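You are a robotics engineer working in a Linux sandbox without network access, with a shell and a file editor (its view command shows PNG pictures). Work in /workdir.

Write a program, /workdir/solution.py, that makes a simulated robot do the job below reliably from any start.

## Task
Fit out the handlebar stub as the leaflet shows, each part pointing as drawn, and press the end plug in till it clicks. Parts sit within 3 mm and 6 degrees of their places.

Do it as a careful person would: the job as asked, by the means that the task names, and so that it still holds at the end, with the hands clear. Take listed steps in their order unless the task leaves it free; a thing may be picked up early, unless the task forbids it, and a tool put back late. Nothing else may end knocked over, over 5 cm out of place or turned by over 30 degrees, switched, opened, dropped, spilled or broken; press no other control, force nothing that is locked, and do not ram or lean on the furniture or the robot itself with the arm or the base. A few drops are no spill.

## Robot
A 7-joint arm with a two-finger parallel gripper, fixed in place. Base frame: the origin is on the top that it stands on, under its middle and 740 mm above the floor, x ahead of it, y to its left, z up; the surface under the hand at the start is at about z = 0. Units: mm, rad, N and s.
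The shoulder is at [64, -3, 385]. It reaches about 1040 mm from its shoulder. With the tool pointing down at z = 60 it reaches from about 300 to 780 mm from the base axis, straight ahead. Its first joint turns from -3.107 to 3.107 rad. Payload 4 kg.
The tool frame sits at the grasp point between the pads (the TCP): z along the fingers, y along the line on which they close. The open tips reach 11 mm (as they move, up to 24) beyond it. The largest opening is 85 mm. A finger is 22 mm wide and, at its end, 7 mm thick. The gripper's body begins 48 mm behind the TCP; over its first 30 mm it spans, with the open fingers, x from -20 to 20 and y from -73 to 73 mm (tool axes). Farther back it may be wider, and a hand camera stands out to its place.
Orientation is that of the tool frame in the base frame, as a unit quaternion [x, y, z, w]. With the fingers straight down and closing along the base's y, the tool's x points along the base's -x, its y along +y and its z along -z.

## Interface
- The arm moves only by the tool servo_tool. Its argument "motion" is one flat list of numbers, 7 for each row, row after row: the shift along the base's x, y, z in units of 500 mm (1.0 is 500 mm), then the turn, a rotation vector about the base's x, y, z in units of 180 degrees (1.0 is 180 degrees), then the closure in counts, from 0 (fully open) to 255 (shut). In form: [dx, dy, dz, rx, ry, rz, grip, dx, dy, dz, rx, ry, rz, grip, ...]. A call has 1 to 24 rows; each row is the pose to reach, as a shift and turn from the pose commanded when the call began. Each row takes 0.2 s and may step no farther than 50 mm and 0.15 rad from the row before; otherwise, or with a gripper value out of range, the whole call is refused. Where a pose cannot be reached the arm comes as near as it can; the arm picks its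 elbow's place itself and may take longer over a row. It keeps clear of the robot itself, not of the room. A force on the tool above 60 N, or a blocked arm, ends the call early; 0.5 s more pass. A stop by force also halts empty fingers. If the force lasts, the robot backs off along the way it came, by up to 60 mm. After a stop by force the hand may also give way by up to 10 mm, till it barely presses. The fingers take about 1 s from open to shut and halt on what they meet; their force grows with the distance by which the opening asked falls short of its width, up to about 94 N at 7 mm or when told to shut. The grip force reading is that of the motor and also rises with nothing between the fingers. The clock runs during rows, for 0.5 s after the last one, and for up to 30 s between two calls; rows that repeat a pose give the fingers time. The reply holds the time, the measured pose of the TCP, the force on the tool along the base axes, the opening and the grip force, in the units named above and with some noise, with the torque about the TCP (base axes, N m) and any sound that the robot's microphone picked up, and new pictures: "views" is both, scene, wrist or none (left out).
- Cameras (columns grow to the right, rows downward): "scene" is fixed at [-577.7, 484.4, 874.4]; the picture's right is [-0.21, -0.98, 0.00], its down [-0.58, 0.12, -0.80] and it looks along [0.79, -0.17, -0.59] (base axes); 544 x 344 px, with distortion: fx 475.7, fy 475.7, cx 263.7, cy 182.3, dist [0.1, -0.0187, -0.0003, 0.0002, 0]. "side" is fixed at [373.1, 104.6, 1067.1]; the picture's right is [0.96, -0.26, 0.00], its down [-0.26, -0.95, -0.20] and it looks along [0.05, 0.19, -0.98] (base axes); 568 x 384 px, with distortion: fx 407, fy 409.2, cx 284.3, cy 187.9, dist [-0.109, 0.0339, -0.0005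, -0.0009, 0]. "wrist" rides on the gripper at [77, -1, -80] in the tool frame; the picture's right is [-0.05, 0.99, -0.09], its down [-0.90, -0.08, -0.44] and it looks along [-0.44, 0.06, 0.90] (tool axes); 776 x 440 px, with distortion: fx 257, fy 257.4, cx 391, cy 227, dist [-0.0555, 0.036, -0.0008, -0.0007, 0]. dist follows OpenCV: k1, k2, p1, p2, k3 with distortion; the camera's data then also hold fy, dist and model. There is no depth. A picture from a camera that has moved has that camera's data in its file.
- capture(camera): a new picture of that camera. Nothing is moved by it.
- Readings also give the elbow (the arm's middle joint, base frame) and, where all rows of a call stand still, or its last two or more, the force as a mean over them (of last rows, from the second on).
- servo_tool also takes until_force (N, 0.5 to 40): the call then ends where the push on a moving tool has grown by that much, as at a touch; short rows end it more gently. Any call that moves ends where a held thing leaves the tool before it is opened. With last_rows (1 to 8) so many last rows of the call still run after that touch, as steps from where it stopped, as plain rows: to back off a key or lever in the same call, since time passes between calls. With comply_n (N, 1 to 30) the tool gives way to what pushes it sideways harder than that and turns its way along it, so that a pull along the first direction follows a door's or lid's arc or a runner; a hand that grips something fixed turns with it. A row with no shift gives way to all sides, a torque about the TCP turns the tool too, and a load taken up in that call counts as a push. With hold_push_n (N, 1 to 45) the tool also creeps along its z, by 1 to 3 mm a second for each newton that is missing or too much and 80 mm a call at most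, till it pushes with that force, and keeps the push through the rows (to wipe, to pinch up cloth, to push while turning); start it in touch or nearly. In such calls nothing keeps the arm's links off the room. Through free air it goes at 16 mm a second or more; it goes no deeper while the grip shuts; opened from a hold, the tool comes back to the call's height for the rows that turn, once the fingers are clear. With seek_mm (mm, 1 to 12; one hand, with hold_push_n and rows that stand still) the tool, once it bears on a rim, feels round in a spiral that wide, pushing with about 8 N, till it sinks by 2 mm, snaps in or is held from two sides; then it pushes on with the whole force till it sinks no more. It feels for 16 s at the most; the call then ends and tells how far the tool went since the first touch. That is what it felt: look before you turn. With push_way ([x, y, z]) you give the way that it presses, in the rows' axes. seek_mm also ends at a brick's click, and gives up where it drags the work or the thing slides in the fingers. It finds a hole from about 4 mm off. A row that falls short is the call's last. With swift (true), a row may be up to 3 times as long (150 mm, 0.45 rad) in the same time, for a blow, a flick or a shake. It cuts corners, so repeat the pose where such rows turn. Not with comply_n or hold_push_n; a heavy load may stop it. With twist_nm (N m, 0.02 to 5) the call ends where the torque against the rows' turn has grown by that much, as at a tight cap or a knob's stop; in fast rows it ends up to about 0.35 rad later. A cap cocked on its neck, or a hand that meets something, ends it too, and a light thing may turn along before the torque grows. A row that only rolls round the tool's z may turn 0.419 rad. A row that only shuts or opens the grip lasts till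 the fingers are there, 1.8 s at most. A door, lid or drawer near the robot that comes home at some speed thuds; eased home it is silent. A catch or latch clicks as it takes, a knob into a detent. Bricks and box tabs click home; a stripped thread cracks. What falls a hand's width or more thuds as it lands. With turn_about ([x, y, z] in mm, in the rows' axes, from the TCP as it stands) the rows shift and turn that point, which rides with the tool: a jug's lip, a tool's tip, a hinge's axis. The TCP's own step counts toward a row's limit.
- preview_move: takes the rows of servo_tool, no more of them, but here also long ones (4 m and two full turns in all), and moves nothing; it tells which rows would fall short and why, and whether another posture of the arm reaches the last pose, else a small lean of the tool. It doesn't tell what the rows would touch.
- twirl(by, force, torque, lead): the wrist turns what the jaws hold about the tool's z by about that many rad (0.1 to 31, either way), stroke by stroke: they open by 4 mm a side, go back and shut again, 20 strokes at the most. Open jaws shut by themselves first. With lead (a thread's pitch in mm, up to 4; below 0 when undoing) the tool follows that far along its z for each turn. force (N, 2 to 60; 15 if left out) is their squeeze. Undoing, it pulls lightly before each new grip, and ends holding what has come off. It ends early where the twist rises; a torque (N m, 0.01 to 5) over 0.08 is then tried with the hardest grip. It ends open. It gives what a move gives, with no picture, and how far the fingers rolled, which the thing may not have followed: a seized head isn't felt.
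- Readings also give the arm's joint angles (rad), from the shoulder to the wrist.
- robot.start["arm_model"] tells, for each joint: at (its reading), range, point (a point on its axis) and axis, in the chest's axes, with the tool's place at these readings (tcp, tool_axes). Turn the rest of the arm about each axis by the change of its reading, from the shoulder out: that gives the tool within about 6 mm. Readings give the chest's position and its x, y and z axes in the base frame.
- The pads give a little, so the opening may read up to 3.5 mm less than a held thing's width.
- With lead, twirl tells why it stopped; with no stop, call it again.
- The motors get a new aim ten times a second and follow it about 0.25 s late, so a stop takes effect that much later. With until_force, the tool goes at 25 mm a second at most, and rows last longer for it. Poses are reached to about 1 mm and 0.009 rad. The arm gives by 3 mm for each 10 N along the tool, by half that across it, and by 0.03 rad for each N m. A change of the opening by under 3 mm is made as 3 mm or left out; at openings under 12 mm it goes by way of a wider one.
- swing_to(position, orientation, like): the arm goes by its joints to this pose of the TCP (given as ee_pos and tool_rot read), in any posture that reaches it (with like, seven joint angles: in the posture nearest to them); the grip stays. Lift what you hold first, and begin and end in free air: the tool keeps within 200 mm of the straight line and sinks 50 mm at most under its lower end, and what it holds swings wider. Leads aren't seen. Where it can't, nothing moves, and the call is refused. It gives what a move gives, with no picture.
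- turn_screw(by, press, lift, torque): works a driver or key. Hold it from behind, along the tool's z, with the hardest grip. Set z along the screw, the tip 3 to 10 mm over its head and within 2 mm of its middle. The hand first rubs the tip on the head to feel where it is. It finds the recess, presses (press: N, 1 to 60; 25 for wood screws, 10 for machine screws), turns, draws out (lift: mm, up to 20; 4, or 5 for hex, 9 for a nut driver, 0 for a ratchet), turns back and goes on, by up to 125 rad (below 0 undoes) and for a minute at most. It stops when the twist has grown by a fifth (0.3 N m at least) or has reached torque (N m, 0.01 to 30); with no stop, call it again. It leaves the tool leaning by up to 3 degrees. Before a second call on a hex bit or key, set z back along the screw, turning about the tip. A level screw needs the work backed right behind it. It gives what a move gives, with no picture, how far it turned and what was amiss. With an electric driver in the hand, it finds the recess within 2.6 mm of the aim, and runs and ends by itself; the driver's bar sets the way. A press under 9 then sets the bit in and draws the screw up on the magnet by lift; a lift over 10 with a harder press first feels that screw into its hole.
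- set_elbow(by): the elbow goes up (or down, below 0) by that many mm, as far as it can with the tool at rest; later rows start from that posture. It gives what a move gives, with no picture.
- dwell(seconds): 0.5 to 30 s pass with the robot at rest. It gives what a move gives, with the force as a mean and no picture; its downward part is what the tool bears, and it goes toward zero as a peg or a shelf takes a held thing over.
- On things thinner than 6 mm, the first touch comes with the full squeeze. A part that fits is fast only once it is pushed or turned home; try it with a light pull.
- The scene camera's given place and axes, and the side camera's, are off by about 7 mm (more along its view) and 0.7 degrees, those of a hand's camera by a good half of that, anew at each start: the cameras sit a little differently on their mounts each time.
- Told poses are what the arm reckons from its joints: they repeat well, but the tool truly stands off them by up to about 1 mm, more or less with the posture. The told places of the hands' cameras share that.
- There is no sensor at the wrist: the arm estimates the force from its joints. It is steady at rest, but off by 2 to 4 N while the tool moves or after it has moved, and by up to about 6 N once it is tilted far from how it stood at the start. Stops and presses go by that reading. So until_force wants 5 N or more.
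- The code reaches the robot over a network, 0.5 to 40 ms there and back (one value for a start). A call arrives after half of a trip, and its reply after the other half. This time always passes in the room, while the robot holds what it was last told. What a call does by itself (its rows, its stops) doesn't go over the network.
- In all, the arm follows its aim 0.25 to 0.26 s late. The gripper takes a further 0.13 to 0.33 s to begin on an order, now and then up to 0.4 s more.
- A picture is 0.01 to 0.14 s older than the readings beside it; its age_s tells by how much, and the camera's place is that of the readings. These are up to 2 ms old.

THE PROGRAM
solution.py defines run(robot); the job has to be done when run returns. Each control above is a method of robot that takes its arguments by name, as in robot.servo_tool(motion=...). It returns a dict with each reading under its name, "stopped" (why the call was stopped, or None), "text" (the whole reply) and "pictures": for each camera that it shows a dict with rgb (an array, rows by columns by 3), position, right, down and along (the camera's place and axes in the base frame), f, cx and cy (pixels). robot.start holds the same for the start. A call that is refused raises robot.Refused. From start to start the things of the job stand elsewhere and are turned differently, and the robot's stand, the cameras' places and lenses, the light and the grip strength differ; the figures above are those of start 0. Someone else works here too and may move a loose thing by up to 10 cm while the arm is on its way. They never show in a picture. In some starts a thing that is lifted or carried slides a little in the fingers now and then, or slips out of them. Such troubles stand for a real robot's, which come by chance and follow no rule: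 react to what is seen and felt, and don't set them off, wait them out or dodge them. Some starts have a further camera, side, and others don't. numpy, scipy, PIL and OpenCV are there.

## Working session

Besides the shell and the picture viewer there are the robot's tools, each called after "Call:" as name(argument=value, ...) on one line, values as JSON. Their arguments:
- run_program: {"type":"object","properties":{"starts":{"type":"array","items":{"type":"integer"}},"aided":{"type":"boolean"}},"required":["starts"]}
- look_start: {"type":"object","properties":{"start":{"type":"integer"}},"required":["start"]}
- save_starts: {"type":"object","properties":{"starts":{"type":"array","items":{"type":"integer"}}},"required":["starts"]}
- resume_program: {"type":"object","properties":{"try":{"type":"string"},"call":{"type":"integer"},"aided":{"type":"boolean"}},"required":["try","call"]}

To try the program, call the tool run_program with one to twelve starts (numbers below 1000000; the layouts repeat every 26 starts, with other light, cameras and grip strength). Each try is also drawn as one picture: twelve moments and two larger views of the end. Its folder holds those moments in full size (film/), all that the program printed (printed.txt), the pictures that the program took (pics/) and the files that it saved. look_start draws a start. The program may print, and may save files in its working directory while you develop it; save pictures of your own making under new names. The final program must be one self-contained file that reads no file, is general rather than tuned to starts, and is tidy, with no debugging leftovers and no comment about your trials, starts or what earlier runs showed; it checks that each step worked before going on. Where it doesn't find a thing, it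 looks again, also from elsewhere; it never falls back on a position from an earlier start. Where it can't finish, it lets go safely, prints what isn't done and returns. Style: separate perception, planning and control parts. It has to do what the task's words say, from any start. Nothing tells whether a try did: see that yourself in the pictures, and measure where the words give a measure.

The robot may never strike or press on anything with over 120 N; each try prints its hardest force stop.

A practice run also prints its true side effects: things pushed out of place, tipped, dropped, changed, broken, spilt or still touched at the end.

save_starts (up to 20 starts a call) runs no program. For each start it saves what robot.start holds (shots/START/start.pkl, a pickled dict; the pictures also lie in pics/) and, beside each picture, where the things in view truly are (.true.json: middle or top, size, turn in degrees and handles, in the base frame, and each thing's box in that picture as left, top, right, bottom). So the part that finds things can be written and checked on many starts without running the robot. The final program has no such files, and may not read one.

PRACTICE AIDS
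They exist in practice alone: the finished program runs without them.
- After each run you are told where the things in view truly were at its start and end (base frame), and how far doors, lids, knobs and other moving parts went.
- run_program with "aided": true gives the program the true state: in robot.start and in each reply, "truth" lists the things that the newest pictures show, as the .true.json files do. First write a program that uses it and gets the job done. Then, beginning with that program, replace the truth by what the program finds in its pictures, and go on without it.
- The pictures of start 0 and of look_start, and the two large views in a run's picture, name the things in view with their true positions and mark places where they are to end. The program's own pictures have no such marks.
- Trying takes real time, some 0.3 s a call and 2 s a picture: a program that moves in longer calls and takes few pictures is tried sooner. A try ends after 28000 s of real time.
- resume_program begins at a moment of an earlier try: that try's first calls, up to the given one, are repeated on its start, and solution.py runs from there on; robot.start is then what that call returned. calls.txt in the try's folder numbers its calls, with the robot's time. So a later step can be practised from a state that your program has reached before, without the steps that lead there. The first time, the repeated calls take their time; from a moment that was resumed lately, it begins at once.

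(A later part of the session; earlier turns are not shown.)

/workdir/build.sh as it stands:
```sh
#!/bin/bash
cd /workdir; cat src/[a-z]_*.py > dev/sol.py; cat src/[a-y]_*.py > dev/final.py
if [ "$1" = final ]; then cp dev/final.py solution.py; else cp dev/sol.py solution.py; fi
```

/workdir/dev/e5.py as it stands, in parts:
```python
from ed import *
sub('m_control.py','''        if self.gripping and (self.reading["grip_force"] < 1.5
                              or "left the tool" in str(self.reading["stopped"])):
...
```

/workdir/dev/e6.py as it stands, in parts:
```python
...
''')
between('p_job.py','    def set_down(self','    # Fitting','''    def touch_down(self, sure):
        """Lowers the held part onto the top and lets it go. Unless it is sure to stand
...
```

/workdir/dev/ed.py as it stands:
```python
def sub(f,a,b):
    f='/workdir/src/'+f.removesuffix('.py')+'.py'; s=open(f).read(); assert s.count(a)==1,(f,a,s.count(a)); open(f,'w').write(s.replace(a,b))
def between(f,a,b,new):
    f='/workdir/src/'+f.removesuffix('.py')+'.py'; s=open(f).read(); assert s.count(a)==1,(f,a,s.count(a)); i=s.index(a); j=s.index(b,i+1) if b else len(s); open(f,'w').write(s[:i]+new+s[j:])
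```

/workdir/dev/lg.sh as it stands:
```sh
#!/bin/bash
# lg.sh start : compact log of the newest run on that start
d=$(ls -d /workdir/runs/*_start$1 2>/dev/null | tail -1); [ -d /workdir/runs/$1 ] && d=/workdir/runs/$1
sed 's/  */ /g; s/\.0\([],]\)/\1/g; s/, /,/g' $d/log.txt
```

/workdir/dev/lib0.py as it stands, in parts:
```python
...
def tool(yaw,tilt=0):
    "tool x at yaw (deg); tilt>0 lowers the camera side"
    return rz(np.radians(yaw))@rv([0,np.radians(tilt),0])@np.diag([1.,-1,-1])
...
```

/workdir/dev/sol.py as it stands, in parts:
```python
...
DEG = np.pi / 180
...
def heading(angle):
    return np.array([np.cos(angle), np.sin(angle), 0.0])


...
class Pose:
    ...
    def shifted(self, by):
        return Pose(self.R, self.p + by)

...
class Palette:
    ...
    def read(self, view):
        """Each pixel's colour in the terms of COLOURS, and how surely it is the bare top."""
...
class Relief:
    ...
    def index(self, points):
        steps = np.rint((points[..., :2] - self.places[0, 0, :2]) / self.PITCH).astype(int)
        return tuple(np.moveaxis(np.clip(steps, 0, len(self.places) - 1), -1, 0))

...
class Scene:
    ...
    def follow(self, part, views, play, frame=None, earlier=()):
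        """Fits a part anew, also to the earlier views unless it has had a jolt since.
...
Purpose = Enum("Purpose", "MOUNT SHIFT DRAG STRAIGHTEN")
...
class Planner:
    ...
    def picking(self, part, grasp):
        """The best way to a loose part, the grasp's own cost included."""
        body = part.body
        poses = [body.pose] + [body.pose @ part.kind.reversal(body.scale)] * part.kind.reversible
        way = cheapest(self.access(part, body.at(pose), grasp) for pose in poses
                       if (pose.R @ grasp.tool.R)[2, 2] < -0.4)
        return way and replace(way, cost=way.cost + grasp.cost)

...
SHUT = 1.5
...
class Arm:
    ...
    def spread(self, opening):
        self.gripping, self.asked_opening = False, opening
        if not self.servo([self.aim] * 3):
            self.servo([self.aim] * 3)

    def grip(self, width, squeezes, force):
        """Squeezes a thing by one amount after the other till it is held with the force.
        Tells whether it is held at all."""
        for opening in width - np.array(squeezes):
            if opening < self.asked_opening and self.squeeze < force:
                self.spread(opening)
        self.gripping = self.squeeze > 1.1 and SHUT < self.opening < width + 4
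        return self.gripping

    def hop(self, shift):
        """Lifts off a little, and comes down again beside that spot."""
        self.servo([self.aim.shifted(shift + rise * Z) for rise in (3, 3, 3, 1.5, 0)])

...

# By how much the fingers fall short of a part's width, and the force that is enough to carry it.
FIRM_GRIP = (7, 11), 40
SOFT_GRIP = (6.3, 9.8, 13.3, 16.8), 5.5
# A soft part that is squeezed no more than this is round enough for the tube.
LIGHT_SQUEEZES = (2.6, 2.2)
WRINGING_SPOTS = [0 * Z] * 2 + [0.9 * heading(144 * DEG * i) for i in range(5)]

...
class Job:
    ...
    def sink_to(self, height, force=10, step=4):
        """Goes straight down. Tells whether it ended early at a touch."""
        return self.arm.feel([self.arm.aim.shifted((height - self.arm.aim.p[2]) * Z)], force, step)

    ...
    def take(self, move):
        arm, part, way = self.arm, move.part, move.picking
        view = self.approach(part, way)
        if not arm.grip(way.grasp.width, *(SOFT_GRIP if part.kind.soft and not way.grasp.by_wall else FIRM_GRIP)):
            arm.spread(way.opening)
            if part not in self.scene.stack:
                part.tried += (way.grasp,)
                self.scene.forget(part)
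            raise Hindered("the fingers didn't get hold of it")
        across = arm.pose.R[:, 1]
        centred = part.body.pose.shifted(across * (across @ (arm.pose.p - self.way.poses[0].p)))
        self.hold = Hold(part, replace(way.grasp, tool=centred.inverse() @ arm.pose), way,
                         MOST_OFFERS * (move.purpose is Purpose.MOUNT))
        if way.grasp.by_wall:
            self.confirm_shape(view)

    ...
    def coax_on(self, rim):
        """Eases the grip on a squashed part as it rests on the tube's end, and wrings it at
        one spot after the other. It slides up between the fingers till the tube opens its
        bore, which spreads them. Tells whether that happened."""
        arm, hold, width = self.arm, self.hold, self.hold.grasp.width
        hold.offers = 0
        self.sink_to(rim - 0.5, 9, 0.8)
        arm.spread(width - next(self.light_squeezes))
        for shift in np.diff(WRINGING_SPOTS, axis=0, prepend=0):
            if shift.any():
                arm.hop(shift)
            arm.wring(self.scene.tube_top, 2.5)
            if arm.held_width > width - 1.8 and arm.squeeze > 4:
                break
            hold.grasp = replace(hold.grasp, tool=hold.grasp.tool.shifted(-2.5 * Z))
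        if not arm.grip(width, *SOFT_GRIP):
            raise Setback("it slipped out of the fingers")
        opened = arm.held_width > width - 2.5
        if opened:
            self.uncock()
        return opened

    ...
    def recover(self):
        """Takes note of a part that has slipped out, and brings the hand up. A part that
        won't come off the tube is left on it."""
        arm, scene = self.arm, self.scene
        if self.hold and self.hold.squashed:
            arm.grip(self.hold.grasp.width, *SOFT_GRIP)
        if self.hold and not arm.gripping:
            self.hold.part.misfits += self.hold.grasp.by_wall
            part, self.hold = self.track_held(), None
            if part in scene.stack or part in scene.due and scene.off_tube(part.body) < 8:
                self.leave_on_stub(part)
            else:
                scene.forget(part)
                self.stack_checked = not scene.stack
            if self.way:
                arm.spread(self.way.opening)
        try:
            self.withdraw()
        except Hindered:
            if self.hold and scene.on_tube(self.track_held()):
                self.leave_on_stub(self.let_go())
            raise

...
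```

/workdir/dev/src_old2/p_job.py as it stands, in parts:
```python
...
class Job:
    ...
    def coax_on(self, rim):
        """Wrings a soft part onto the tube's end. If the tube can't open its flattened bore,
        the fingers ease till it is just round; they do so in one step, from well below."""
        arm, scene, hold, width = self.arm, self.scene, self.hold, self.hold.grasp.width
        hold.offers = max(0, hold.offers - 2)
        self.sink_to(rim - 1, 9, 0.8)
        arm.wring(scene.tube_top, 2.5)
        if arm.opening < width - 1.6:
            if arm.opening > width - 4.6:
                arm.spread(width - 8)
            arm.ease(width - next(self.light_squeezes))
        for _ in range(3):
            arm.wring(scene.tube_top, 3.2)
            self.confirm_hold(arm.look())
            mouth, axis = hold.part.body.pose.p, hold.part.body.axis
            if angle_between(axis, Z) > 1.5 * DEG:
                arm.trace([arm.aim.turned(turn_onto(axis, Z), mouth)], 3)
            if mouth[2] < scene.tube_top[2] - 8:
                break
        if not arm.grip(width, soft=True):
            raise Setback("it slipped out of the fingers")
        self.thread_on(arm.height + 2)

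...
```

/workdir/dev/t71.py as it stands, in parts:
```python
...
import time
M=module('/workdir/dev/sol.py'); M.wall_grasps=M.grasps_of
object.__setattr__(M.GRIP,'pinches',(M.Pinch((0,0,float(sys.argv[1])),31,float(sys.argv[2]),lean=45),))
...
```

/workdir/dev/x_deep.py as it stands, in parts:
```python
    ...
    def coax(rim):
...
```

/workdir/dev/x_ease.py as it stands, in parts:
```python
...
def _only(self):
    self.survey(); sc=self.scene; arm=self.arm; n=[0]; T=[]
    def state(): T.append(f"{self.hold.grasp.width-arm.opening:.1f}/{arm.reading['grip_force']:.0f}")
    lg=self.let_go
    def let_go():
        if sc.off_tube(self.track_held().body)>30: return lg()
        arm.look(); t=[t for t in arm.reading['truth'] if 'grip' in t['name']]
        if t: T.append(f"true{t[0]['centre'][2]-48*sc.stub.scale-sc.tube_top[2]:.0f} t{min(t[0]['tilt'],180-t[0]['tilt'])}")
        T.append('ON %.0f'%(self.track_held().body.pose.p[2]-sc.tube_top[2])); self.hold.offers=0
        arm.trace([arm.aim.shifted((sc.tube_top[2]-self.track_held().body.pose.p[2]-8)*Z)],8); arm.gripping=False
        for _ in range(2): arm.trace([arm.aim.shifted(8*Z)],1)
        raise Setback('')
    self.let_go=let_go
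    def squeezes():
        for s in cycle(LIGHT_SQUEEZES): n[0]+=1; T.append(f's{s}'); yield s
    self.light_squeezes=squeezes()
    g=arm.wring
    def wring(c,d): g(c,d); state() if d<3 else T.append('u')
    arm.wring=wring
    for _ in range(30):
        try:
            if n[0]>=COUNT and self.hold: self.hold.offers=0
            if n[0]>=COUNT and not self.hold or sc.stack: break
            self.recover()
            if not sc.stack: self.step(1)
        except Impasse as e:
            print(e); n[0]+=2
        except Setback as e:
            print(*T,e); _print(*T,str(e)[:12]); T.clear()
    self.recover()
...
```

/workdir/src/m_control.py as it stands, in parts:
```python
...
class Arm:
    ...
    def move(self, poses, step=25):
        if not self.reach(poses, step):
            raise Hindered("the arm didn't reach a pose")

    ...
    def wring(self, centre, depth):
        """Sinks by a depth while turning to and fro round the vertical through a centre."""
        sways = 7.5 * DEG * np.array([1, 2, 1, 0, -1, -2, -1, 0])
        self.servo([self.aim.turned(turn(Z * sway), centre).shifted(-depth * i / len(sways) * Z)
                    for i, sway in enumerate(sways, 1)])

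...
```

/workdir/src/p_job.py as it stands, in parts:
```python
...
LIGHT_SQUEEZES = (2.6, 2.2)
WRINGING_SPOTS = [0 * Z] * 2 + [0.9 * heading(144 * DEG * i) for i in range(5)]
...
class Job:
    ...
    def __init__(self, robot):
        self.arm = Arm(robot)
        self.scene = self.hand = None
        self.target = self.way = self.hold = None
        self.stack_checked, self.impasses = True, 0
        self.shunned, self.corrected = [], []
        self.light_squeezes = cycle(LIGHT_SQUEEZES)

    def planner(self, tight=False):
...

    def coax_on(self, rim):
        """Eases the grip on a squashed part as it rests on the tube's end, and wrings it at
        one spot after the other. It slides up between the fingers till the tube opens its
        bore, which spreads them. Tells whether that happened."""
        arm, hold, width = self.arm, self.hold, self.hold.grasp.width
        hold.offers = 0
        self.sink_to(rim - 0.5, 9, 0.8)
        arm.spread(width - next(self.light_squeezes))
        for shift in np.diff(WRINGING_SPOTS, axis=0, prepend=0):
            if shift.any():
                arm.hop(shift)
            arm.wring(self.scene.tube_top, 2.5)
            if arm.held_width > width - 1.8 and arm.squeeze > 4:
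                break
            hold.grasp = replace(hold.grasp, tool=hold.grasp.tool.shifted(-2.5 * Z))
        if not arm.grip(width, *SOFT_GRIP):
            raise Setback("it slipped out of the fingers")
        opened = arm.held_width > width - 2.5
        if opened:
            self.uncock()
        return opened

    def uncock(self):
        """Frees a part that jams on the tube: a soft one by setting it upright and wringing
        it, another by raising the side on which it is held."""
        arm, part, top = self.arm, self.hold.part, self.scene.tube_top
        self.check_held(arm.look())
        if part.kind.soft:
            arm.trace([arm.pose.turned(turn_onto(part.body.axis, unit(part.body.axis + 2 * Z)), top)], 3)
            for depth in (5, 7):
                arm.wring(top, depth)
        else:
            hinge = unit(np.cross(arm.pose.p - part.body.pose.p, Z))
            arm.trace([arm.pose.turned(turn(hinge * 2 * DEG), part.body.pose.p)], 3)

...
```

Call:
run_program(starts=[52,40,61,66], aided=true)

```text
start 52: the program ran to its end; ended at 383 s after 165 calls; force stops 0; side effects: none; picture: runs/075_start52/film.png
truly, at the start (base frame, mm): gear shifter middle [436.0, 219.0, 7.0], turned 64.0 degrees; brake lever middle [479.0, 441.0, 50.0], turned -68.0 degrees; brass bell middle [288.0, 412.0, 19.0], turned -139.0 degrees; lock ring middle [657.0, 321.0, 5.0], turned -64.0 degrees; rubber grip middle [143.0, 333.0, 45.0], turned 31.0 degrees; lock ring middle [538.0, 163.0, 5.0], turned 38.0 degrees; blue bar end middle [617.0, 238.0, 11.0], turned 12.0 degrees; end plug middle [382.0, 394.0, 11.0], turned -112.0 degrees; brass thumb nut middle [83.0, 282.0, 110.0], turned 6.0 degrees; clamping flange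 middle [83.0, 282.0, 97.0], turned 6.0 degrees; felt wheel middle [83.0, 282.0, 83.0], turned 6.0 degrees; worn wheel middle [83.0, 282.0, 65.0], turned 6.0 degrees; arbor shaft middle [83.0, 282.0, 62.0], turned 6.0 degrees; arbor leaflet middle [-68.0, 587.0, 136.0], turned 6.0 degrees; scrap tray middle [-51.0, 390.0, 13.0], turned -15.0 degrees
truly, at the end (base frame, mm): gear shifter middle [436.0, 219.0, 7.0], turned 64.0 degrees; brake lever middle [479.0, 441.0, 50.0], turned -68.0 degrees; brass bell middle [288.0, 412.0, 19.0], turned -139.0 degrees; lock ring middle [657.0, 321.0, 5.0], turned -64.0 degrees; rubber grip middle [289.0, 246.0, 15.0], turned 172.0 degrees; lock ring middle [538.0, 163.0, 5.0], turned 38.0 degrees; blue bar end middle [617.0, 238.0, 11.0], turned 12.0 degrees; end plug middle [382.0, 394.0, 11.0], turned -112.0 degrees; brass thumb nut middle [83.0, 282.0, 110.0], turned 6.0 degrees; clamping flange middle [83.0, 282.0, 97.0], turned 6.0 degrees; felt wheel middle [83.0, 282.0, 83.0], turned 6.0 degrees; worn wheel middle [83.0, 282.0, 65.0], turned 6.0 degrees; arbor shaft middle [83.0, 282.0, 62.0], turned 6.0 degrees; handlebar leaflet middle [461.0, 635.0, 136.0], turned 5.0 degrees
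it slipped o
it slipped o
s2.6 2.3/0 2.3/0 2.3/0 2.3/0 2.3/0 2.3/0 2.3/0 it slipped o

start 40: the program ran to its end; ended at 228 s after 107 calls; force stops 0; side effects: none; picture: runs/075_start40/film.png
truly, at the start (base frame, mm): gear shifter middle [711.0, 252.0, -2.0], turned -36.0 degrees; brake lever middle [326.0, 179.0, 41.0], turned 43.0 degrees; brass bell middle [502.0, 109.0, 10.0], turned 97.0 degrees; lock ring middle [444.0, 334.0, -3.0], turned -94.0 degrees; rubber grip middle [518.0, 180.0, 36.0], turned 146.0 degrees; lock ring middle [493.0, 341.0, -3.0], turned 126.0 degrees; blue bar end middle [556.0, -13.0, 3.0], turned 12.0 degrees; end plug middle [619.0, 287.0, 3.0], turned 110.0 degrees
truly, at the end (base frame, mm): gear shifter middle [711.0, 252.0, -2.0], turned -36.0 degrees; brake lever middle [326.0, 179.0, 41.0], turned 43.0 degrees; brass bell middle [502.0, 109.0, 10.0], turned 97.0 degrees; lock ring middle [482.0, 374.0, -3.0], turned 97.0 degrees; rubber grip middle [423.0, 308.0, 6.0], turned -13.0 degrees; lock ring middle [499.0, 340.0, -3.0], turned 123.0 degrees; blue bar end middle [556.0, -13.0, 3.0], turned 12.0 degrees; end plug middle [619.0, 287.0, 3.0], turned 110.0 degrees; brass thumb nut middle [166.0, 198.0, 100.0], turned 2.0 degrees; clamping flange middle [166.0, 198.0, 87.0], turned 2.0 degrees; felt wheel middle [166.0, 198.0, 74.0], turned 2.0 degrees; handlebar leaflet middle [535.0, 524.0, 134.0], turned 1.0 degrees; worn wheel middle [166.0, 198.0, 56.0], turned 2.0 degrees
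s2.6 1.0/8 u u true-51 t1 ON -57 
s2.2 1.7/0 1.7/0 1.7/0 1.7/0 1.7/0 1.7/0 1.7/0 it slipped o

start 61: the program ran to its end; ended at 710 s after 321 calls; force stops 0; side effects: none; picture: runs/075_start61/film.png
truly, at the start (base frame, mm): gear shifter middle [670.0, 9.0, -2.0], turned -61.0 degrees; brake lever middle [633.0, 224.0, 40.0], turned 163.0 degrees; brass bell middle [593.0, 85.0, 10.0], turned 94.0 degrees; lock ring middle [805.0, 149.0, -4.0], turned 159.0 degrees; rubber grip middle [436.0, 208.0, 36.0], turned 177.0 degrees; lock ring middle [375.0, 252.0, -4.0], turned -128.0 degrees; blue bar end middle [497.0, 290.0, 3.0], turned 49.0 degrees; end plug middle [377.0, 116.0, 2.0], turned -33.0 degrees
truly, at the end (base frame, mm): gear shifter middle [670.0, 9.0, -2.0], turned -61.0 degrees; brake lever middle [633.0, 224.0, 40.0], turned 163.0 degrees; brass bell middle [593.0, 85.0, 10.0], turned 94.0 degrees; lock ring middle [805.0, 149.0, -4.0], turned 159.0 degrees; rubber grip middle [706.0, 99.0, 6.0], turned 49.0 degrees; lock ring middle [375.0, 252.0, -4.0], turned -128.0 degrees; blue bar end middle [497.0, 290.0, 3.0], turned 49.0 degrees; end plug middle [377.0, 116.0, 2.0], turned -33.0 degrees; brass thumb nut middle [202.0, 177.0, 100.0], turned -1.0 degrees; clamping flange middle [202.0, 177.0, 87.0], turned -1.0 degrees; felt wheel middle [202.0, 177.0, 74.0], turned -1.0 degrees; worn wheel middle [202.0, 177.0, 56.0], turned -1.0 degrees; arbor shaft middle [202.0, 177.0, 53.0], turned -1.0 degrees; handlebar leaflet middle [642.0, 495.0, 124.0], turned -3.0 degrees
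s2.6 2.2/2 2.2/2 2.2/1 2.2/2 2.2/2 2.2/2 2.2/2 it didn't go
s2.2 1.9/2 1.9/2 2.2/2 0.9/10 u u true-44 t1 ON -48 
s2.6 2.2/2 0.9/13 u u true-51 t0 ON -48 
s2.2 1.9/2 1.9/2 1.5/5 u u true-45 t1 ON -51 
it slipped o
s2.6 2.2/2 2.2/2 2.2/1 2.2/2 2.2/1 2.2/1 2.2/1 it slipped o

start 66: the program ran to its end; ended at 148 s after 66 calls; force stops 0; side effects: none; picture: runs/075_start66/film.png
truly, at the start (base frame, mm): gear shifter middle [711.0, 252.0, -2.0], turned -36.0 degrees; brake lever middle [326.0, 179.0, 41.0], turned 43.0 degrees; brass bell middle [502.0, 109.0, 10.0], turned 97.0 degrees; lock ring middle [444.0, 334.0, -3.0], turned -94.0 degrees; rubber grip middle [518.0, 180.0, 36.0], turned 146.0 degrees; lock ring middle [493.0, 341.0, -3.0], turned 126.0 degrees; blue bar end middle [556.0, -13.0, 3.0], turned 12.0 degrees; end plug middle [619.0, 287.0, 3.0], turned 110.0 degrees; brass thumb nut middle [166.0, 198.0, 100.0], turned 2.0 degrees; clamping flange middle [166.0, 198.0, 87.0], turned 2.0 degrees; felt wheel middle [166.0, 198.0, 74.0], turned 2.0 degrees; worn wheel middle [166.0, 198.0, 56.0], turned 2.0 degrees; arbor shaft middle [166.0, 198.0, 53.0], turned 2.0 degrees; handlebar leaflet middle [535.0, 524.0, 134.0], turned 1.0 degrees
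truly, at the end (base frame, mm): gear shifter middle [727.0, 257.0, -2.0], turned -42.0 degrees; brake lever middle [326.0, 179.0, 41.0], turned 43.0 degrees; brass bell middle [502.0, 109.0, 10.0], turned 97.0 degrees; lock ring middle [444.0, 334.0, -3.0], turned -94.0 degrees; rubber grip middle [676.0, 72.0, 6.0], turned 81.0 degrees; lock ring middle [493.0, 341.0, -3.0], turned 126.0 degrees; blue bar end middle [556.0, -13.0, 3.0], turned 12.0 degrees; end plug middle [619.0, 287.0, 3.0], turned 110.0 degrees; brass thumb nut middle [166.0, 198.0, 100.0], turned 2.0 degrees; clamping flange middle [166.0, 198.0, 87.0], turned 2.0 degrees; felt wheel middle [166.0, 198.0, 74.0], turned 2.0 degrees; handlebar leaflet middle [535.0, 524.0, 134.0], turned 1.0 degrees; worn wheel middle [166.0, 198.0, 56.0], turned 2.0 degrees
s2.6 1.3/0 1.3/0 1.3/0 1.3/0 1.3/0 1.3/0 1.3/0 it slipped o
```

```bash
cd /workdir; for s in 52 40 66; do echo == $s; dev/lg.sh 075_start$s | grep -B2 -A3 "^ rim" | tail -6 | cut -c1-200; done; echo; dev/lg.sh 075_start52 | grep -B4 "!! it slipped" | cut -c1-200 | head -12; echo; dev/lg.sh 075_start61 | grep -B6 "it slipped" | cut -c1-200 | tail -16
```

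```text
== 52
 tube [0.01,-0.04,-0]
 #145 348s servo 1r [0.1,-0,-1] -> [369.8,321.2,289.6] F [-1,-1,2] w 19.0 7.2 
 rim 285.4 end [370.5,320.9,222.5]
 #146 350s servo 6r [0,0,-4.5] 9 -> [370.3,321.2,287.6] F [-2,-1,6] w 19.0 7.5 
 #147 352s servo 3r [0,0,0] -> [370.2,321.1,287.6] F [-1,0,2] w 27.2 0.0 thud,thud 
 #148 354s servo 8r [0,0,-2.5] -> [370.5,321.3,282.2] F [-0,-0,1] w 27.2 0.0 thud 
== 40
 tube [-0,0.01,0]
 #87 194s servo 1r [0,0.1,-1] -> [455.5,220.3,278.9] F [-2,-2,2] w 21.2 10.0 
 rim 274.9 end [455.8,220.2,215.3]
 #88 196s servo 6r [0,0,-4.5] 9 -> [455.7,220.5,276.3] F [-2,-2,6] w 21.6 9.6 
 #89 198s servo 3r [0,0,0] -> [455.7,220.4,276.2] F [-1,-2,2] w 27.2 0.1 thud 
 #90 200s servo 8r [0,0,-2.5] -> [456,220,271.9] F [0,-0,1] w 27.2 0.1 
== 66
 tube [0,0,0]
 #46 114s servo 1r [0.1,-0,-1.1] -> [456.4,220,273.8] F [0,0,1] w 24.8 8.2 
 rim 270.0 end [456.5,220.4,210.6]
 #47 116s servo 6r [0,0,-4.5] 9 -> [457,220.5,270.6] F [0,0,2] w 24.8 7.8 
 #48 117s servo 3r [0,0,0] -> [457.1,220.2,269.5] F [2,0,-1] w 27.6 0.1 thud 
 #49 119s servo 8r [0,0,-2.5] -> [455.9,220.6,267.1] F [2,0,-1] w 27.6 0.1 thud 

 route (48,[180,195,211,228,245,306,306,306,306]) 0.0s
 #42 113s servo 24r [38.8,-2.2,112.3] -> [181.7,331.4,200] F [-1,-0,-0] w 20.4 6.1 
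 #43 115s servo 24r [58.2,-3.3,33.9] -> [210.2,330.4,216.5] F [-1,-1,1] w 23.5 0.5 thud stopped in row 12: the held thing left the tool; the commanded pose is now the measured one 
 #44 118s servo 10r [0,0,137.5] -> [210.5,330.9,354.6] F [-2,-1,-0] w 23.5 0.0 
!! it slipped out of the fingers
--
 #78 190s swing -> [569.1,74.6,316.6] F [-3,-3,2] w 19.0 6.9 
 #79 190s servo 1r [0,0,0] -> [568.9,74.9,317] F [-3,-2,2] w 19.0 7.2 PIC 
 follow pushed rubber grip d [0.1,-0,0] rot [0,-0.1,0.1] sup 0.57>0.61 | err [-0.1,0.6,-0.2] yaw 0.0 tilt 0/1
 #80 194s servo 10r [0.1,-0.4,-216.2] -> [568.4,74.1,100.2] F [-2,-3,2] w 18.0 0.0 stopped in row 10: the held thing left the tool; the commanded pose is now the measured one 
!! it slipped out of the fingers

 #228 495s servo 11r [-0.1,-0.1,-40] 10 -> [551.8,-39,77.9] F [1,0,-0] w 46.9 0.0 
 #229 495s servo 1r [0,0,0] -> [551.8,-39,78.3] F [1,0,-0] w 46.9 0.0 PIC 
 follow top rubber grip d [-0,0,0.1] rot [0,0,0] sup 0.79>0.79 | err [-1,-0.1,-0.8] yaw 0.0 tilt 0/0
 #230 498s servo 3r [0,0,0] -> [551.9,-39.1,78.7] F [1,0,0] w 22.8 6.0 
 route (24,[163,180,197,214,232,291,291,291,291]) 0.0s
 #231 501s servo 24r [-34,125.6,212.7] -> [529,43.4,211.7] F [-1,1,-0] w 22.1 0.0 thud stopped in row 16: the held thing left the tool; the commanded pose is now the measured one 
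!! it slipped out of the fingers
--
 #314 700s servo 8r [0,0,-2.5] -> [493.3,182.3,250.7] F [0,-1,-1] w 26.4 1.0 
 #315 701s servo 3r [0,0,0] -> [493.3,182.2,250.6] F [0,-1,-0] w 23.1 5.4 
 #316 702s servo 3r [0,0,0] -> [493.3,182.2,250.6] F [0,-1,-0] w 18.8 0.0 thud stopped in row 2: the held thing left the tool; the commanded pose is now the measured one 
 #317 704s servo 3r [0,0,0] -> [493.3,182.2,250.6] F [0,-1,-1] w 18.8 0.1 
 #318 705s servo 3r [0,0,0] -> [493.3,182.3,250.6] F [0,-1,-1] w 14.9 0.0 
 #319 706s servo 3r [0,0,0] -> [493.3,182.2,250.6] F [0,-1,-1] w 11.9 0.0 
!! s2.6 2.2/2 2.2/2 2.2/1 2.2/2 2.2/1 2.2/1 2.2/1 it slipped out of the fingers
```

```bash
cd /workdir; python - <<'E'
import sys; sys.path.insert(0,'/workdir/dev')
from ed import *
between('p_job.py','# By how much the fingers fall short','# A soft part that is squeezed','')
sub('p_job.py','LIGHT_SQUEEZES = (2.6, 2.2)','LIGHT_SQUEEZES = (2.8, 2.4)')
sub('p_job.py','[0 * Z] * 2 + [0.9 * heading(144 * DEG * i) for i in range(5)]','[0 * Z] * 2 + [0.9 * side for side in (X, -X, Y, -Y)]')
sub('p_job.py','arm.grip(way.grasp.width, *(SOFT_GRIP if part.kind.soft and not way.grasp.by_wall else FIRM_GRIP))','arm.grip(way.grasp.width)')
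sub('p_job.py','''        if self.hold and self.hold.squashed:
            arm.grip(self.hold.grasp.width, *SOFT_GRIP)
''','''        if self.hold and self.hold.squashed:
            arm.grip(self.hold.grasp.width)
''')
sub('p_job.py','        if not arm.grip(width, *SOFT_GRIP):','        if not arm.grip(width, 3):')
sub('p_job.py','        arm.spread(width - next(self.light_squeezes))','        arm.ease(width - next(self.light_squeezes))')
sub('p_job.py','self.sink_to(rim - 0.5, 9, 0.8)','self.sink_to(rim - 1, 6, 0.8)')
between('m_control.py','    def grip(self, width, squeezes, force):','    def hop(','''    def grip(self, width, force=40):
        """Shuts by steps till a thing is held with the force. Tells whether it is held at all."""
        for opening in np.maximum(width - np.array([7, 11, 15, 20]), 0):
            if opening < self.asked_opening and self.squeeze < force:
                self.spread(opening)
        self.gripping = self.squeeze > 1.1 and SHUT < self.opening < width + 4
        return self.gripping

    def ease(self, opening):
        """Opens by the least steps that the fingers make, so that a soft thing can follow."""
        steps = max(1, int((opening - self.opening) / 3.4))
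        for between in np.linspace(self.opening, opening, steps + 1)[1:]:
            self.spread(between)

''')
E
./build.sh; sed -i 's/            if n\[0\]>=COUNT and not self.hold or sc.stack: break/            if n[0]>=COUNT and not self.hold: break/; s/            if not sc.stack: self.step(1)/            if self.step(1): break/' dev/x_ease.py
python - <<'E'
s=open('/workdir/dev/x_ease.py').read()
s=s.replace("    g=arm.wring\n","    ea=arm.ease\n    def ease(o): state(); ea(o); state(); T.append(':')\n    arm.ease=ease\n    g=arm.wring\n")
open('/workdir/dev/x_ease.py','w').write(s)
E
cat dev/sol.py dev/x_ease.py > solution.py; sed -n 8,22p src/p_job.py
```

```text
MOST_IMPASSES = 3
MOST_CORRECTIONS = 5
MOST_OFFERS = 5

# A fitted part is set straight once it seems to be off by more than this share of its tolerance.
SAFE_SHARE = 0.53

# A soft part that is squeezed no more than this is round enough for the tube.
LIGHT_SQUEEZES = (2.8, 2.4)
WRINGING_SPOTS = [0 * Z] * 2 + [0.9 * side for side in (X, -X, Y, -Y)]


@dataclass
class Hold:
    """A part in the fingers, the way by which it was taken, and how often it may still
```

Call:
run_program(starts=[52,40,61,66], aided=true)

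```text
start 52: the program ran to its end; ended at 1916 s after 717 calls; force stops 0; side effects: stub grip on the floor; picture: runs/076_start52/film.png
truly, at the start (base frame, mm): gear shifter middle [436.0, 219.0, 7.0], turned 64.0 degrees; brake lever middle [479.0, 441.0, 50.0], turned -68.0 degrees; brass bell middle [288.0, 412.0, 19.0], turned -139.0 degrees; lock ring middle [657.0, 321.0, 5.0], turned -64.0 degrees; rubber grip middle [143.0, 333.0, 45.0], turned 31.0 degrees; lock ring middle [538.0, 163.0, 5.0], turned 38.0 degrees; blue bar end middle [617.0, 238.0, 11.0], turned 12.0 degrees; end plug middle [382.0, 394.0, 11.0], turned -112.0 degrees; brass thumb nut middle [83.0, 282.0, 110.0], turned 6.0 degrees; clamping flange middle [83.0, 282.0, 97.0], turned 6.0 degrees; felt wheel middle [83.0, 282.0, 83.0], turned 6.0 degrees; worn wheel middle [83.0, 282.0, 65.0], turned 6.0 degrees; arbor shaft middle [83.0, 282.0, 62.0], turned 6.0 degrees; arbor leaflet middle [-68.0, 587.0, 136.0], turned 6.0 degrees; scrap tray middle [-51.0, 390.0, 13.0], turned -15.0 degrees
truly, at the end (base frame, mm): gear shifter middle [436.0, 219.0, 7.0], turned 64.0 degrees; brake lever middle [479.0, 441.0, 50.0], turned -68.0 degrees; brass bell middle [288.0, 412.0, 19.0], turned -139.0 degrees; lock ring middle [657.0, 321.0, 5.0], turned -64.0 degrees; rubber grip middle [731.0, -406.0, -725.0], turned -26.0 degrees; lock ring middle [538.0, 163.0, 5.0], turned 38.0 degrees; blue bar end middle [619.0, 237.0, 11.0], turned 14.0 degrees; end plug middle [382.0, 394.0, 11.0], turned -112.0 degrees
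it isn't in 
it isn't in 
it isn't in 
it isn't in 
it slipped o
it isn't in 
it isn't in 
it slipped o

start 40: the program ran to its end; ended at 1487 s after 645 calls; force stops 0; side effects: none; picture: runs/076_start40/film.png
truly, at the start (base frame, mm): gear shifter middle [711.0, 252.0, -2.0], turned -36.0 degrees; brake lever middle [326.0, 179.0, 41.0], turned 43.0 degrees; brass bell middle [502.0, 109.0, 10.0], turned 97.0 degrees; lock ring middle [444.0, 334.0, -3.0], turned -94.0 degrees; rubber grip middle [518.0, 180.0, 36.0], turned 146.0 degrees; lock ring middle [493.0, 341.0, -3.0], turned 126.0 degrees; blue bar end middle [556.0, -13.0, 3.0], turned 12.0 degrees; end plug middle [619.0, 287.0, 3.0], turned 110.0 degrees
truly, at the end (base frame, mm): gear shifter middle [712.0, 253.0, -2.0], turned -36.0 degrees; brake lever middle [326.0, 179.0, 41.0], turned 43.0 degrees; brass bell middle [502.0, 109.0, 10.0], turned 97.0 degrees; lock ring middle [444.0, 334.0, -3.0], turned -94.0 degrees; rubber grip middle [641.0, 135.0, 36.0], turned -165.0 degrees; lock ring middle [493.0, 341.0, -3.0], turned 126.0 degrees; blue bar end middle [556.0, -13.0, 3.0], turned 12.0 degrees; end plug middle [619.0, 287.0, 3.0], turned 110.0 degrees
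it isn't in 
it isn't in 
it isn't in 
it isn't in 
it isn't in 
it isn't in 
it isn't in 
it slipped o
it slid in t
things aren'
it isn't in 
it isn't in 
it isn't in 
it isn't in 
it isn't in 
it isn't in 
the arm didn

start 61: the program ran to its end; ended at 1772 s after 747 calls; force stops 1, the hardest at 169 N; side effects: none; picture: runs/076_start61/film.png
truly, at the start (base frame, mm): gear shifter middle [670.0, 9.0, -2.0], turned -61.0 degrees; brake lever middle [633.0, 224.0, 40.0], turned 163.0 degrees; brass bell middle [593.0, 85.0, 10.0], turned 94.0 degrees; lock ring middle [805.0, 149.0, -4.0], turned 159.0 degrees; rubber grip middle [436.0, 208.0, 36.0], turned 177.0 degrees; lock ring middle [375.0, 252.0, -4.0], turned -128.0 degrees; blue bar end middle [497.0, 290.0, 3.0], turned 49.0 degrees; end plug middle [377.0, 116.0, 2.0], turned -33.0 degrees
truly, at the end (base frame, mm): 
it isn't in 
it slipped o
it isn't in 
it isn't in 
it isn't in 
it isn't in 
it isn't in 
it slipped o
it isn't in 
it isn't in 
it isn't in 
it isn't in 
it slipped o
it isn't in 
it slipped o
it isn't in 
it slipped o

start 66: the program ran to its end; ended at 1435 s after 629 calls; force stops 0; side effects: none; picture: runs/076_start66/film.png
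truly, at the start (base frame, mm): gear shifter middle [711.0, 252.0, -2.0], turned -36.0 degrees; brake lever middle [326.0, 179.0, 41.0], turned 43.0 degrees; brass bell middle [502.0, 109.0, 10.0], turned 97.0 degrees; lock ring middle [444.0, 334.0, -3.0], turned -94.0 degrees; rubber grip middle [518.0, 180.0, 36.0], turned 146.0 degrees; lock ring middle [493.0, 341.0, -3.0], turned 126.0 degrees; blue bar end middle [556.0, -13.0, 3.0], turned 12.0 degrees; end plug middle [619.0, 287.0, 3.0], turned 110.0 degrees; brass thumb nut middle [166.0, 198.0, 100.0], turned 2.0 degrees; clamping flange middle [166.0, 198.0, 87.0], turned 2.0 degrees; felt wheel middle [166.0, 198.0, 74.0], turned 2.0 degrees; worn wheel middle [166.0, 198.0, 56.0], turned 2.0 degrees; arbor shaft middle [166.0, 198.0, 53.0], turned 2.0 degrees; handlebar leaflet middle [535.0, 524.0, 134.0], turned 1.0 degrees
truly, at the end (base frame, mm): gear shifter middle [711.0, 252.0, -2.0], turned -36.0 degrees; brake lever middle [326.0, 179.0, 41.0], turned 43.0 degrees; brass bell middle [490.0, 84.0, 10.0], turned 87.0 degrees; lock ring middle [444.0, 334.0, -3.0], turned -94.0 degrees; rubber grip middle [568.0, -79.0, 36.0], turned -59.0 degrees; lock ring middle [493.0, 341.0, -3.0], turned 126.0 degrees; blue bar end middle [556.0, -14.0, 3.0], turned 11.0 degrees; end plug middle [619.0, 287.0, 3.0], turned 110.0 degrees
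s2.8 9.0/34 2.5/0 : 2.5/0 2.5/0 3.0/0 3.0/0 3.0/0 2.5/0 it slipped o
it slipped o
s2.4 9.0/33 1.8/2 : 1.3/4 0.1/10 u u true-6 t21 ON -54 
it slipped o
s2.8 9.0/33 2.5/0 : 2.5/0 2.5/0 2.5/0 2.5/0 2.5/0 2.5/0 it slipped o
the hand did
it slipped o
the fingers 
s2.4 9.0/33 1.8/2 : 2.5/0 2.5/0 2.5/0 2.5/0 2.5/0 2.5/0 it slipped o
s2.8 7.8/30 1.8/4 : 1.8/3 2.1/3 2.1/3 2.1/2 2.1/3 0.8/6 u u true-33 t1 ON -44 
it slid in t
```

```bash
cd /workdir; dev/lg.sh 076_start61 | grep -n -i -E "force|above 60" | head -3 | cut -c1-420; n=$(dev/lg.sh 076_start61 | grep -n -i -E "force|above 60" | head -1 | cut -d: -f1); dev/lg.sh 076_start61 | sed -n "$((n-22)),$((n+4))p" | cut -c1-210
```

```text
854: #668 1590s servo 12r [0,0,-47] 10 -> [555.4,-39.1,104.1] F [0,-1,-0] w 5.0 0.1 stopped in row 10: the force on the tool passed its limit at 169 N (the readings are from after the stop); the commanded pose is now the measured one 
 #653 1558s servo 1r [0,0,0] -> [536.8,21.5,118.3] F [1,-0,-1] w 46.9 0.0 PIC 
 follow top rubber grip d [0,-0,-0.1] rot [-0,0,0] sup 0.76>0.77 | err [0,-0.2,-0.6] yaw 0.0 tilt 0/180
 #654 1561s servo 11r [0,-0,-40.1] 10 -> [537.5,21.7,78.1] F [-0,-1,-1] w 46.9 0.1 
 #655 1562s servo 1r [0,0,0] -> [537.6,21.7,78.4] F [-0,-1,-1] w 46.9 0.1 PIC 
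 follow top rubber grip d [-0.1,-0,-0.1] rot [-0,0,0] sup 0.77>0.77 | err [-0.1,-0.2,-0.7] yaw 0.0 tilt 0/180
 #656 1564s servo 3r [0,0,0] -> [537.7,21.7,78.7] F [0,-1,0] w 22.8 6.2 
 #657 1566s servo 3r [0,0,0] -> [536.8,22.4,78.9] F [1,0,-0] w 19.1 15.8 
 #658 1567s servo 3r [0,0,0] -> [537.7,21.9,79] F [0,0,2] w 17.2 29.0 
 #659 1569s servo 3r [0,0,0] -> [536.9,21.7,78.9] F [1,-0,3] w 15.5 48.4 
 route (19,[180,194,209,227,291,291,291,291,291,291,291]) 0.0s
 #660 1575s servo 24r [-17.6,62.7,213] -> [519.3,85,292] F [1,1,-0] w 15.5 48.7 
 #661 1577s servo 11r [-27.4,98.6,0] -> [492,183.1,291.1] F [0,-1,-1] w 15.5 48.1 
 #662 1578s servo 1r [0,0,-0.8] -> [491.9,183,290.9] F [0,-1,-1] w 15.5 48.6 
 #663 1579s servo 1r [0,0,0] -> [492,183,290.9] F [0,-1,-1] w 15.5 48.4 PIC 
 follow pushed rubber grip LOST d [0,0,0] rot [0,0,0] sup 0.28>0.28 | err [-0.1,-0.2,-0.7] yaw 0.0 tilt 0/180
!! it isn't in the fingers as it was taken
 #664 1580s servo 4r [-0,-0.2,48] -> [491.6,183.1,339] F [0,1,-2] w 15.5 48.2 
 set_down [((0,0,82),0,0,0) open 47 n2 c0.00 at [552,-39,-9] tilt 0]
 #665 1584s swing -> [552.1,-39,339.4] F [1,-0,-1] w 15.5 48.6 
 #666 1585s servo 1r [0,0,0] -> [552,-38.9,339.1] F [1,-1,-1] w 15.5 48.6 PIC 
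 follow pushed rubber grip LOST d [0,0,0] rot [0,0,0] sup 0.23>0.23 | err [-0.1,-0,-0.5] yaw 0.0 tilt 0/180
 #667 1587s servo 9r [0,0,-210.1] -> [551.5,-39.2,129.1] F [0,-1,-1] w 15.5 48.4 
 #668 1590s servo 12r [0,0,-47] 10 -> [555.4,-39.1,104.1] F [0,-1,-0] w 5.0 0.1 stopped in row 10: the force on the tool passed its limit at 169 N (the readings are from after the stop); the commanded pose is n
!! it slipped out of the fingers
 forget rubber grip
 #669 1591s servo 3r [0,0,0] -> [555.5,-39,104.3] F [-0,-1,-1] w 45.9 0.2 
 #670 1595s servo 16r [0.1,0.1,235.2] -> [555.1,-39.2,339.7] F [1,0,-1] w 45.9 0.0 
```

```bash
cd /workdir; python - <<'E'
import sys; sys.path.insert(0,'/workdir/dev')
from ed import *
between('p_job.py','# A soft part that is squeezed no more','WRINGING_SPOTS','''# A soft part that is squeezed no more than this is round enough to be wrung onto the tube.
LIGHT_SQUEEZE = 2.7
# By how much the fingers fall short of a part's width, step by step, and the force that is enough.
FIRM_GRIP = (7, 11), 40
SOFT_GRIP = (LIGHT_SQUEEZE, 9.5, 13), 4
LIGHT_GRIP = SOFT_GRIP[0], 1.3

''')
sub('p_job.py','''        if not arm.grip(way.grasp.width):''','''        if not arm.grip(way.grasp.width, *grip_for(move)):''')
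sub('p_job.py','''@dataclass
class Hold:''','''def grip_for(move):
    """A soft part goes to the tube in a light grip, and in a safer one if that has just failed."""
    if not move.part.kind.soft or move.picking.grasp.by_wall:
        return FIRM_GRIP
    return LIGHT_GRIP if move.purpose is Purpose.MOUNT and move.part.misfits % 2 == 0 else SOFT_GRIP


@dataclass
class Hold:''')
sub('p_job.py','arm.grip(self.hold.grasp.width)','arm.grip(self.hold.grasp.width, *SOFT_GRIP)')
sub('p_job.py','        self.light_squeezes = cycle(LIGHT_SQUEEZES)\n','')
between('p_job.py','    def coax_on(self, rim):','    def uncock(self):','''    def coax_on(self, rim):
        """Wrings a squashed part on the tube's end in a light grip, at one spot after the other.
        It slides up between the fingers till the tube opens its bore, which spreads them.
        Tells whether that happened."""
        arm, hold, width = self.arm, self.hold, self.hold.grasp.width
        hold.offers = 0
        self.sink_to(rim - 1, 9, 0.8)
        arm.ease(width - LIGHT_SQUEEZE)
        for shift in np.diff(WRINGING_SPOTS, axis=0, prepend=0):
            if shift.any():
                arm.hop(shift)
            arm.wring(self.scene.tube_top, 2.5)
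            if arm.held_width > width - 1.8 and arm.grip(width, *SOFT_GRIP) and arm.held_width > width - 2.5:
                self.uncock()
                return True
            hold.grasp = replace(hold.grasp, tool=hold.grasp.tool.shifted(-2.5 * Z))
        return False

''')
between('m_control.py','    def grip(self, width, force=40):','    def hop(','''    def grip(self, width, squeezes, force):
        """Squeezes a thing by one amount after the other till it is held with the force.
        Tells whether it is held at all."""
        for opening in width - np.array(squeezes):
            if opening < self.asked_opening and self.squeeze < force:
                self.spread(opening)
        self.gripping = self.squeeze > 1.1 and SHUT < self.opening < width + 4
        return self.gripping

    def ease(self, opening):
        """Slackens the grip, if the fingers can make that step, till its force tells no more of a slip."""
        self.gripping = False
        if opening > self.opening + 2.3:
            self.spread(opening)

''')
E
grep -n "cycle" src/*.py; grep -n -A12 "def recover" src/p_job.py
```

```text
src/a_geometry.py:11:from itertools import cycle
407:    def recover(self):
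408-        """Takes note of a part that has slipped out, and brings the hand up. A part that
409-        won't come off the tube is left on it."""
410-        arm, scene = self.arm, self.scene
411-        if self.hold and self.hold.squashed:
412-            arm.grip(self.hold.grasp.width, *SOFT_GRIP)
413-        if self.hold and not arm.gripping:
414-            self.hold.part.misfits += self.hold.grasp.by_wall
415-            part, self.hold = self.track_held(), None
416-            if part in scene.stack or part in scene.due and scene.off_tube(part.body) < 8:
417-                self.leave_on_stub(part)
418-            else:
419-                scene.forget(part)
```

```bash
cd /workdir; python - <<'E'
import sys; sys.path.insert(0,'/workdir/dev')
from ed import *
sub('a_geometry.py','from itertools import cycle\n','')
between('m_control.py','    def ease(self, opening):','    def hop(','')
sub('p_job.py','        arm.ease(width - LIGHT_SQUEEZE)','        arm.spread(width - LIGHT_SQUEEZE)')
between('p_job.py','            if arm.held_width > width - 1.8 and arm.grip','    def uncock(self):','''            if arm.held_width > width - 1.8:
                break
            hold.grasp = replace(hold.grasp, tool=hold.grasp.tool.shifted(-2.5 * Z))
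        opened = arm.grip(width, *SOFT_GRIP) and arm.held_width > width - 2
        if opened:
            self.uncock()
        return opened

''')
sub('p_job.py','self.hold.part.misfits += self.hold.grasp.by_wall','self.hold.part.misfits += self.hold.offers > 0')
s=open('/workdir/dev/x_ease.py').read()
i=s.index('    def squeezes():'); j=s.index('    g=arm.wring')
s=s[:i]+"    co=self.coax_on\n    def coax(rim): n[0]+=1; state(); T.append(':'); return co(rim)\n    self.coax_on=coax\n"+s[j:]
open('/workdir/dev/x_ease.py','w').write(s)
E
./build.sh; cat dev/sol.py dev/x_ease.py > solution.py
```

```text
(no output)
```

Call:
run_program(starts=[52,40,61,66], aided=true)

```text
start 52: the program ran to its end; ended at 778 s after 385 calls; force stops 0; side effects: none; picture: runs/077_start52/film.png
truly, at the start (base frame, mm): gear shifter middle [436.0, 219.0, 7.0], turned 64.0 degrees; brake lever middle [479.0, 441.0, 50.0], turned -68.0 degrees; brass bell middle [288.0, 412.0, 19.0], turned -139.0 degrees; lock ring middle [657.0, 321.0, 5.0], turned -64.0 degrees; rubber grip middle [143.0, 333.0, 45.0], turned 31.0 degrees; lock ring middle [538.0, 163.0, 5.0], turned 38.0 degrees; blue bar end middle [617.0, 238.0, 11.0], turned 12.0 degrees; end plug middle [382.0, 394.0, 11.0], turned -112.0 degrees; brass thumb nut middle [83.0, 282.0, 110.0], turned 6.0 degrees; clamping flange middle [83.0, 282.0, 97.0], turned 6.0 degrees; felt wheel middle [83.0, 282.0, 83.0], turned 6.0 degrees; worn wheel middle [83.0, 282.0, 65.0], turned 6.0 degrees; arbor shaft middle [83.0, 282.0, 62.0], turned 6.0 degrees; arbor leaflet middle [-68.0, 587.0, 136.0], turned 6.0 degrees; scrap tray middle [-51.0, 390.0, 13.0], turned -15.0 degrees
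truly, at the end (base frame, mm): gear shifter middle [436.0, 219.0, 7.0], turned 64.0 degrees; brake lever middle [479.0, 441.0, 50.0], turned -68.0 degrees; brass bell middle [288.0, 412.0, 19.0], turned -139.0 degrees; lock ring middle [657.0, 321.0, 5.0], turned -64.0 degrees; rubber grip middle [510.0, 255.0, 45.0], turned -165.0 degrees; lock ring middle [538.0, 163.0, 5.0], turned 38.0 degrees; blue bar end middle [617.0, 238.0, 11.0], turned 12.0 degrees; end plug middle [382.0, 394.0, 11.0], turned -112.0 degrees
it slipped o
things aren'
10.5/6 : 0.9/19 u u true-59 t1 ON -59 
2.3/1 : 0.6/13 u u true-57 t1 ON -60 
11.1/9 : 0.9/12 u u u u u u u u true-56 t0 ON -60 
10.8/8 : 2.6/2 0.6/15 u u u u u u true-55 t0 ON -58 
9.1/6 : 2.6/17 it slipped o
the hand did
0.6/21 : 0.6/20 u u u u true-60 t0 ON -60

start 40: the program ran to its end; ended at 445 s after 222 calls; force stops 0; side effects: none; picture: runs/077_start40/film.png
truly, at the start (base frame, mm): gear shifter middle [711.0, 252.0, -2.0], turned -36.0 degrees; brake lever middle [326.0, 179.0, 41.0], turned 43.0 degrees; brass bell middle [502.0, 109.0, 10.0], turned 97.0 degrees; lock ring middle [444.0, 334.0, -3.0], turned -94.0 degrees; rubber grip middle [518.0, 180.0, 36.0], turned 146.0 degrees; lock ring middle [493.0, 341.0, -3.0], turned 126.0 degrees; blue bar end middle [556.0, -13.0, 3.0], turned 12.0 degrees; end plug middle [619.0, 287.0, 3.0], turned 110.0 degrees
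truly, at the end (base frame, mm): gear shifter middle [711.0, 252.0, -2.0], turned -36.0 degrees; brake lever middle [326.0, 179.0, 41.0], turned 43.0 degrees; brass bell middle [502.0, 109.0, 10.0], turned 97.0 degrees; lock ring middle [444.0, 334.0, -3.0], turned -94.0 degrees; rubber grip middle [641.0, 136.0, 36.0], turned 165.0 degrees; lock ring middle [493.0, 341.0, -3.0], turned 126.0 degrees; blue bar end middle [556.0, -13.0, 3.0], turned 12.0 degrees; end plug middle [619.0, 287.0, 3.0], turned 110.0 degrees
2.5/3 : 1.0/9 u u true-55 t0 ON -55 
2.5/2 : 1.0/8 u u true-55 t0 ON -57 
2.5/2 : 1.0/9 u u true-55 t0 ON -57 
2.5/2 : 1.0/8 u u true-57 t0 ON -55 
2.5/2 : 1.0/8 u u true-56 t0 ON -56

start 61: the program ran to its end; ended at 500 s after 236 calls; force stops 0; side effects: none; picture: runs/077_start61/film.png
truly, at the start (base frame, mm): gear shifter middle [670.0, 9.0, -2.0], turned -61.0 degrees; brake lever middle [633.0, 224.0, 40.0], turned 163.0 degrees; brass bell middle [593.0, 85.0, 10.0], turned 94.0 degrees; lock ring middle [805.0, 149.0, -4.0], turned 159.0 degrees; rubber grip middle [436.0, 208.0, 36.0], turned 177.0 degrees; lock ring middle [375.0, 252.0, -4.0], turned -128.0 degrees; blue bar end middle [497.0, 290.0, 3.0], turned 49.0 degrees; end plug middle [377.0, 116.0, 2.0], turned -33.0 degrees
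truly, at the end (base frame, mm): gear shifter middle [670.0, 9.0, -2.0], turned -61.0 degrees; brake lever middle [633.0, 224.0, 40.0], turned 163.0 degrees; brass bell middle [593.0, 85.0, 10.0], turned 94.0 degrees; lock ring middle [805.0, 149.0, -4.0], turned 159.0 degrees; rubber grip middle [553.0, -39.0, 36.0], turned 45.0 degrees; lock ring middle [375.0, 252.0, -4.0], turned -128.0 degrees; blue bar end middle [497.0, 290.0, 3.0], turned 49.0 degrees; end plug middle [377.0, 116.0, 2.0], turned -33.0 degrees
2.5/3 : 2.5/3 2.9/2 2.9/2 2.9/1 2.5/2 2.9/2 it didn't go
7.8/12 : 2.5/2 2.9/2 2.9/2 2.9/2 2.9/2 2.9/2 it didn't go
4.2/4 : 0.9/13 u u true-52 t0 ON -53 
2.9/2 : 2.5/2 2.5/3 2.9/2 0.9/15 u u true-46 t1 ON -47 
2.9/2 : 2.9/2 2.9/2 2.9/2 2.9/3 2.9/3 2.9/2 it didn't go

start 66: the program ran to its end; ended at 831 s after 299 calls; force stops 0; side effects: none; picture: runs/077_start66/film.png
truly, at the start (base frame, mm): gear shifter middle [711.0, 252.0, -2.0], turned -36.0 degrees; brake lever middle [326.0, 179.0, 41.0], turned 43.0 degrees; brass bell middle [502.0, 109.0, 10.0], turned 97.0 degrees; lock ring middle [444.0, 334.0, -3.0], turned -94.0 degrees; rubber grip middle [518.0, 180.0, 36.0], turned 146.0 degrees; lock ring middle [493.0, 341.0, -3.0], turned 126.0 degrees; blue bar end middle [556.0, -13.0, 3.0], turned 12.0 degrees; end plug middle [619.0, 287.0, 3.0], turned 110.0 degrees; brass thumb nut middle [166.0, 198.0, 100.0], turned 2.0 degrees; clamping flange middle [166.0, 198.0, 87.0], turned 2.0 degrees; felt wheel middle [166.0, 198.0, 74.0], turned 2.0 degrees; worn wheel middle [166.0, 198.0, 56.0], turned 2.0 degrees; arbor shaft middle [166.0, 198.0, 53.0], turned 2.0 degrees; handlebar leaflet middle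 [535.0, 524.0, 134.0], turned 1.0 degrees
truly, at the end (base frame, mm): gear shifter middle [711.0, 252.0, -2.0], turned -36.0 degrees; brake lever middle [326.0, 179.0, 41.0], turned 43.0 degrees; brass bell middle [502.0, 109.0, 10.0], turned 97.0 degrees; lock ring middle [444.0, 334.0, -3.0], turned -94.0 degrees; rubber grip middle [466.0, 221.0, 224.0], turned 151.0 degrees; lock ring middle [493.0, 341.0, -3.0], turned 126.0 degrees; blue bar end middle [556.0, -13.0, 3.0], turned 12.0 degrees; end plug middle [619.0, 287.0, 3.0], turned 110.0 degrees
6.0/16 : 0.7/9 u u true-4 t12 ON -42 it slipped o
```

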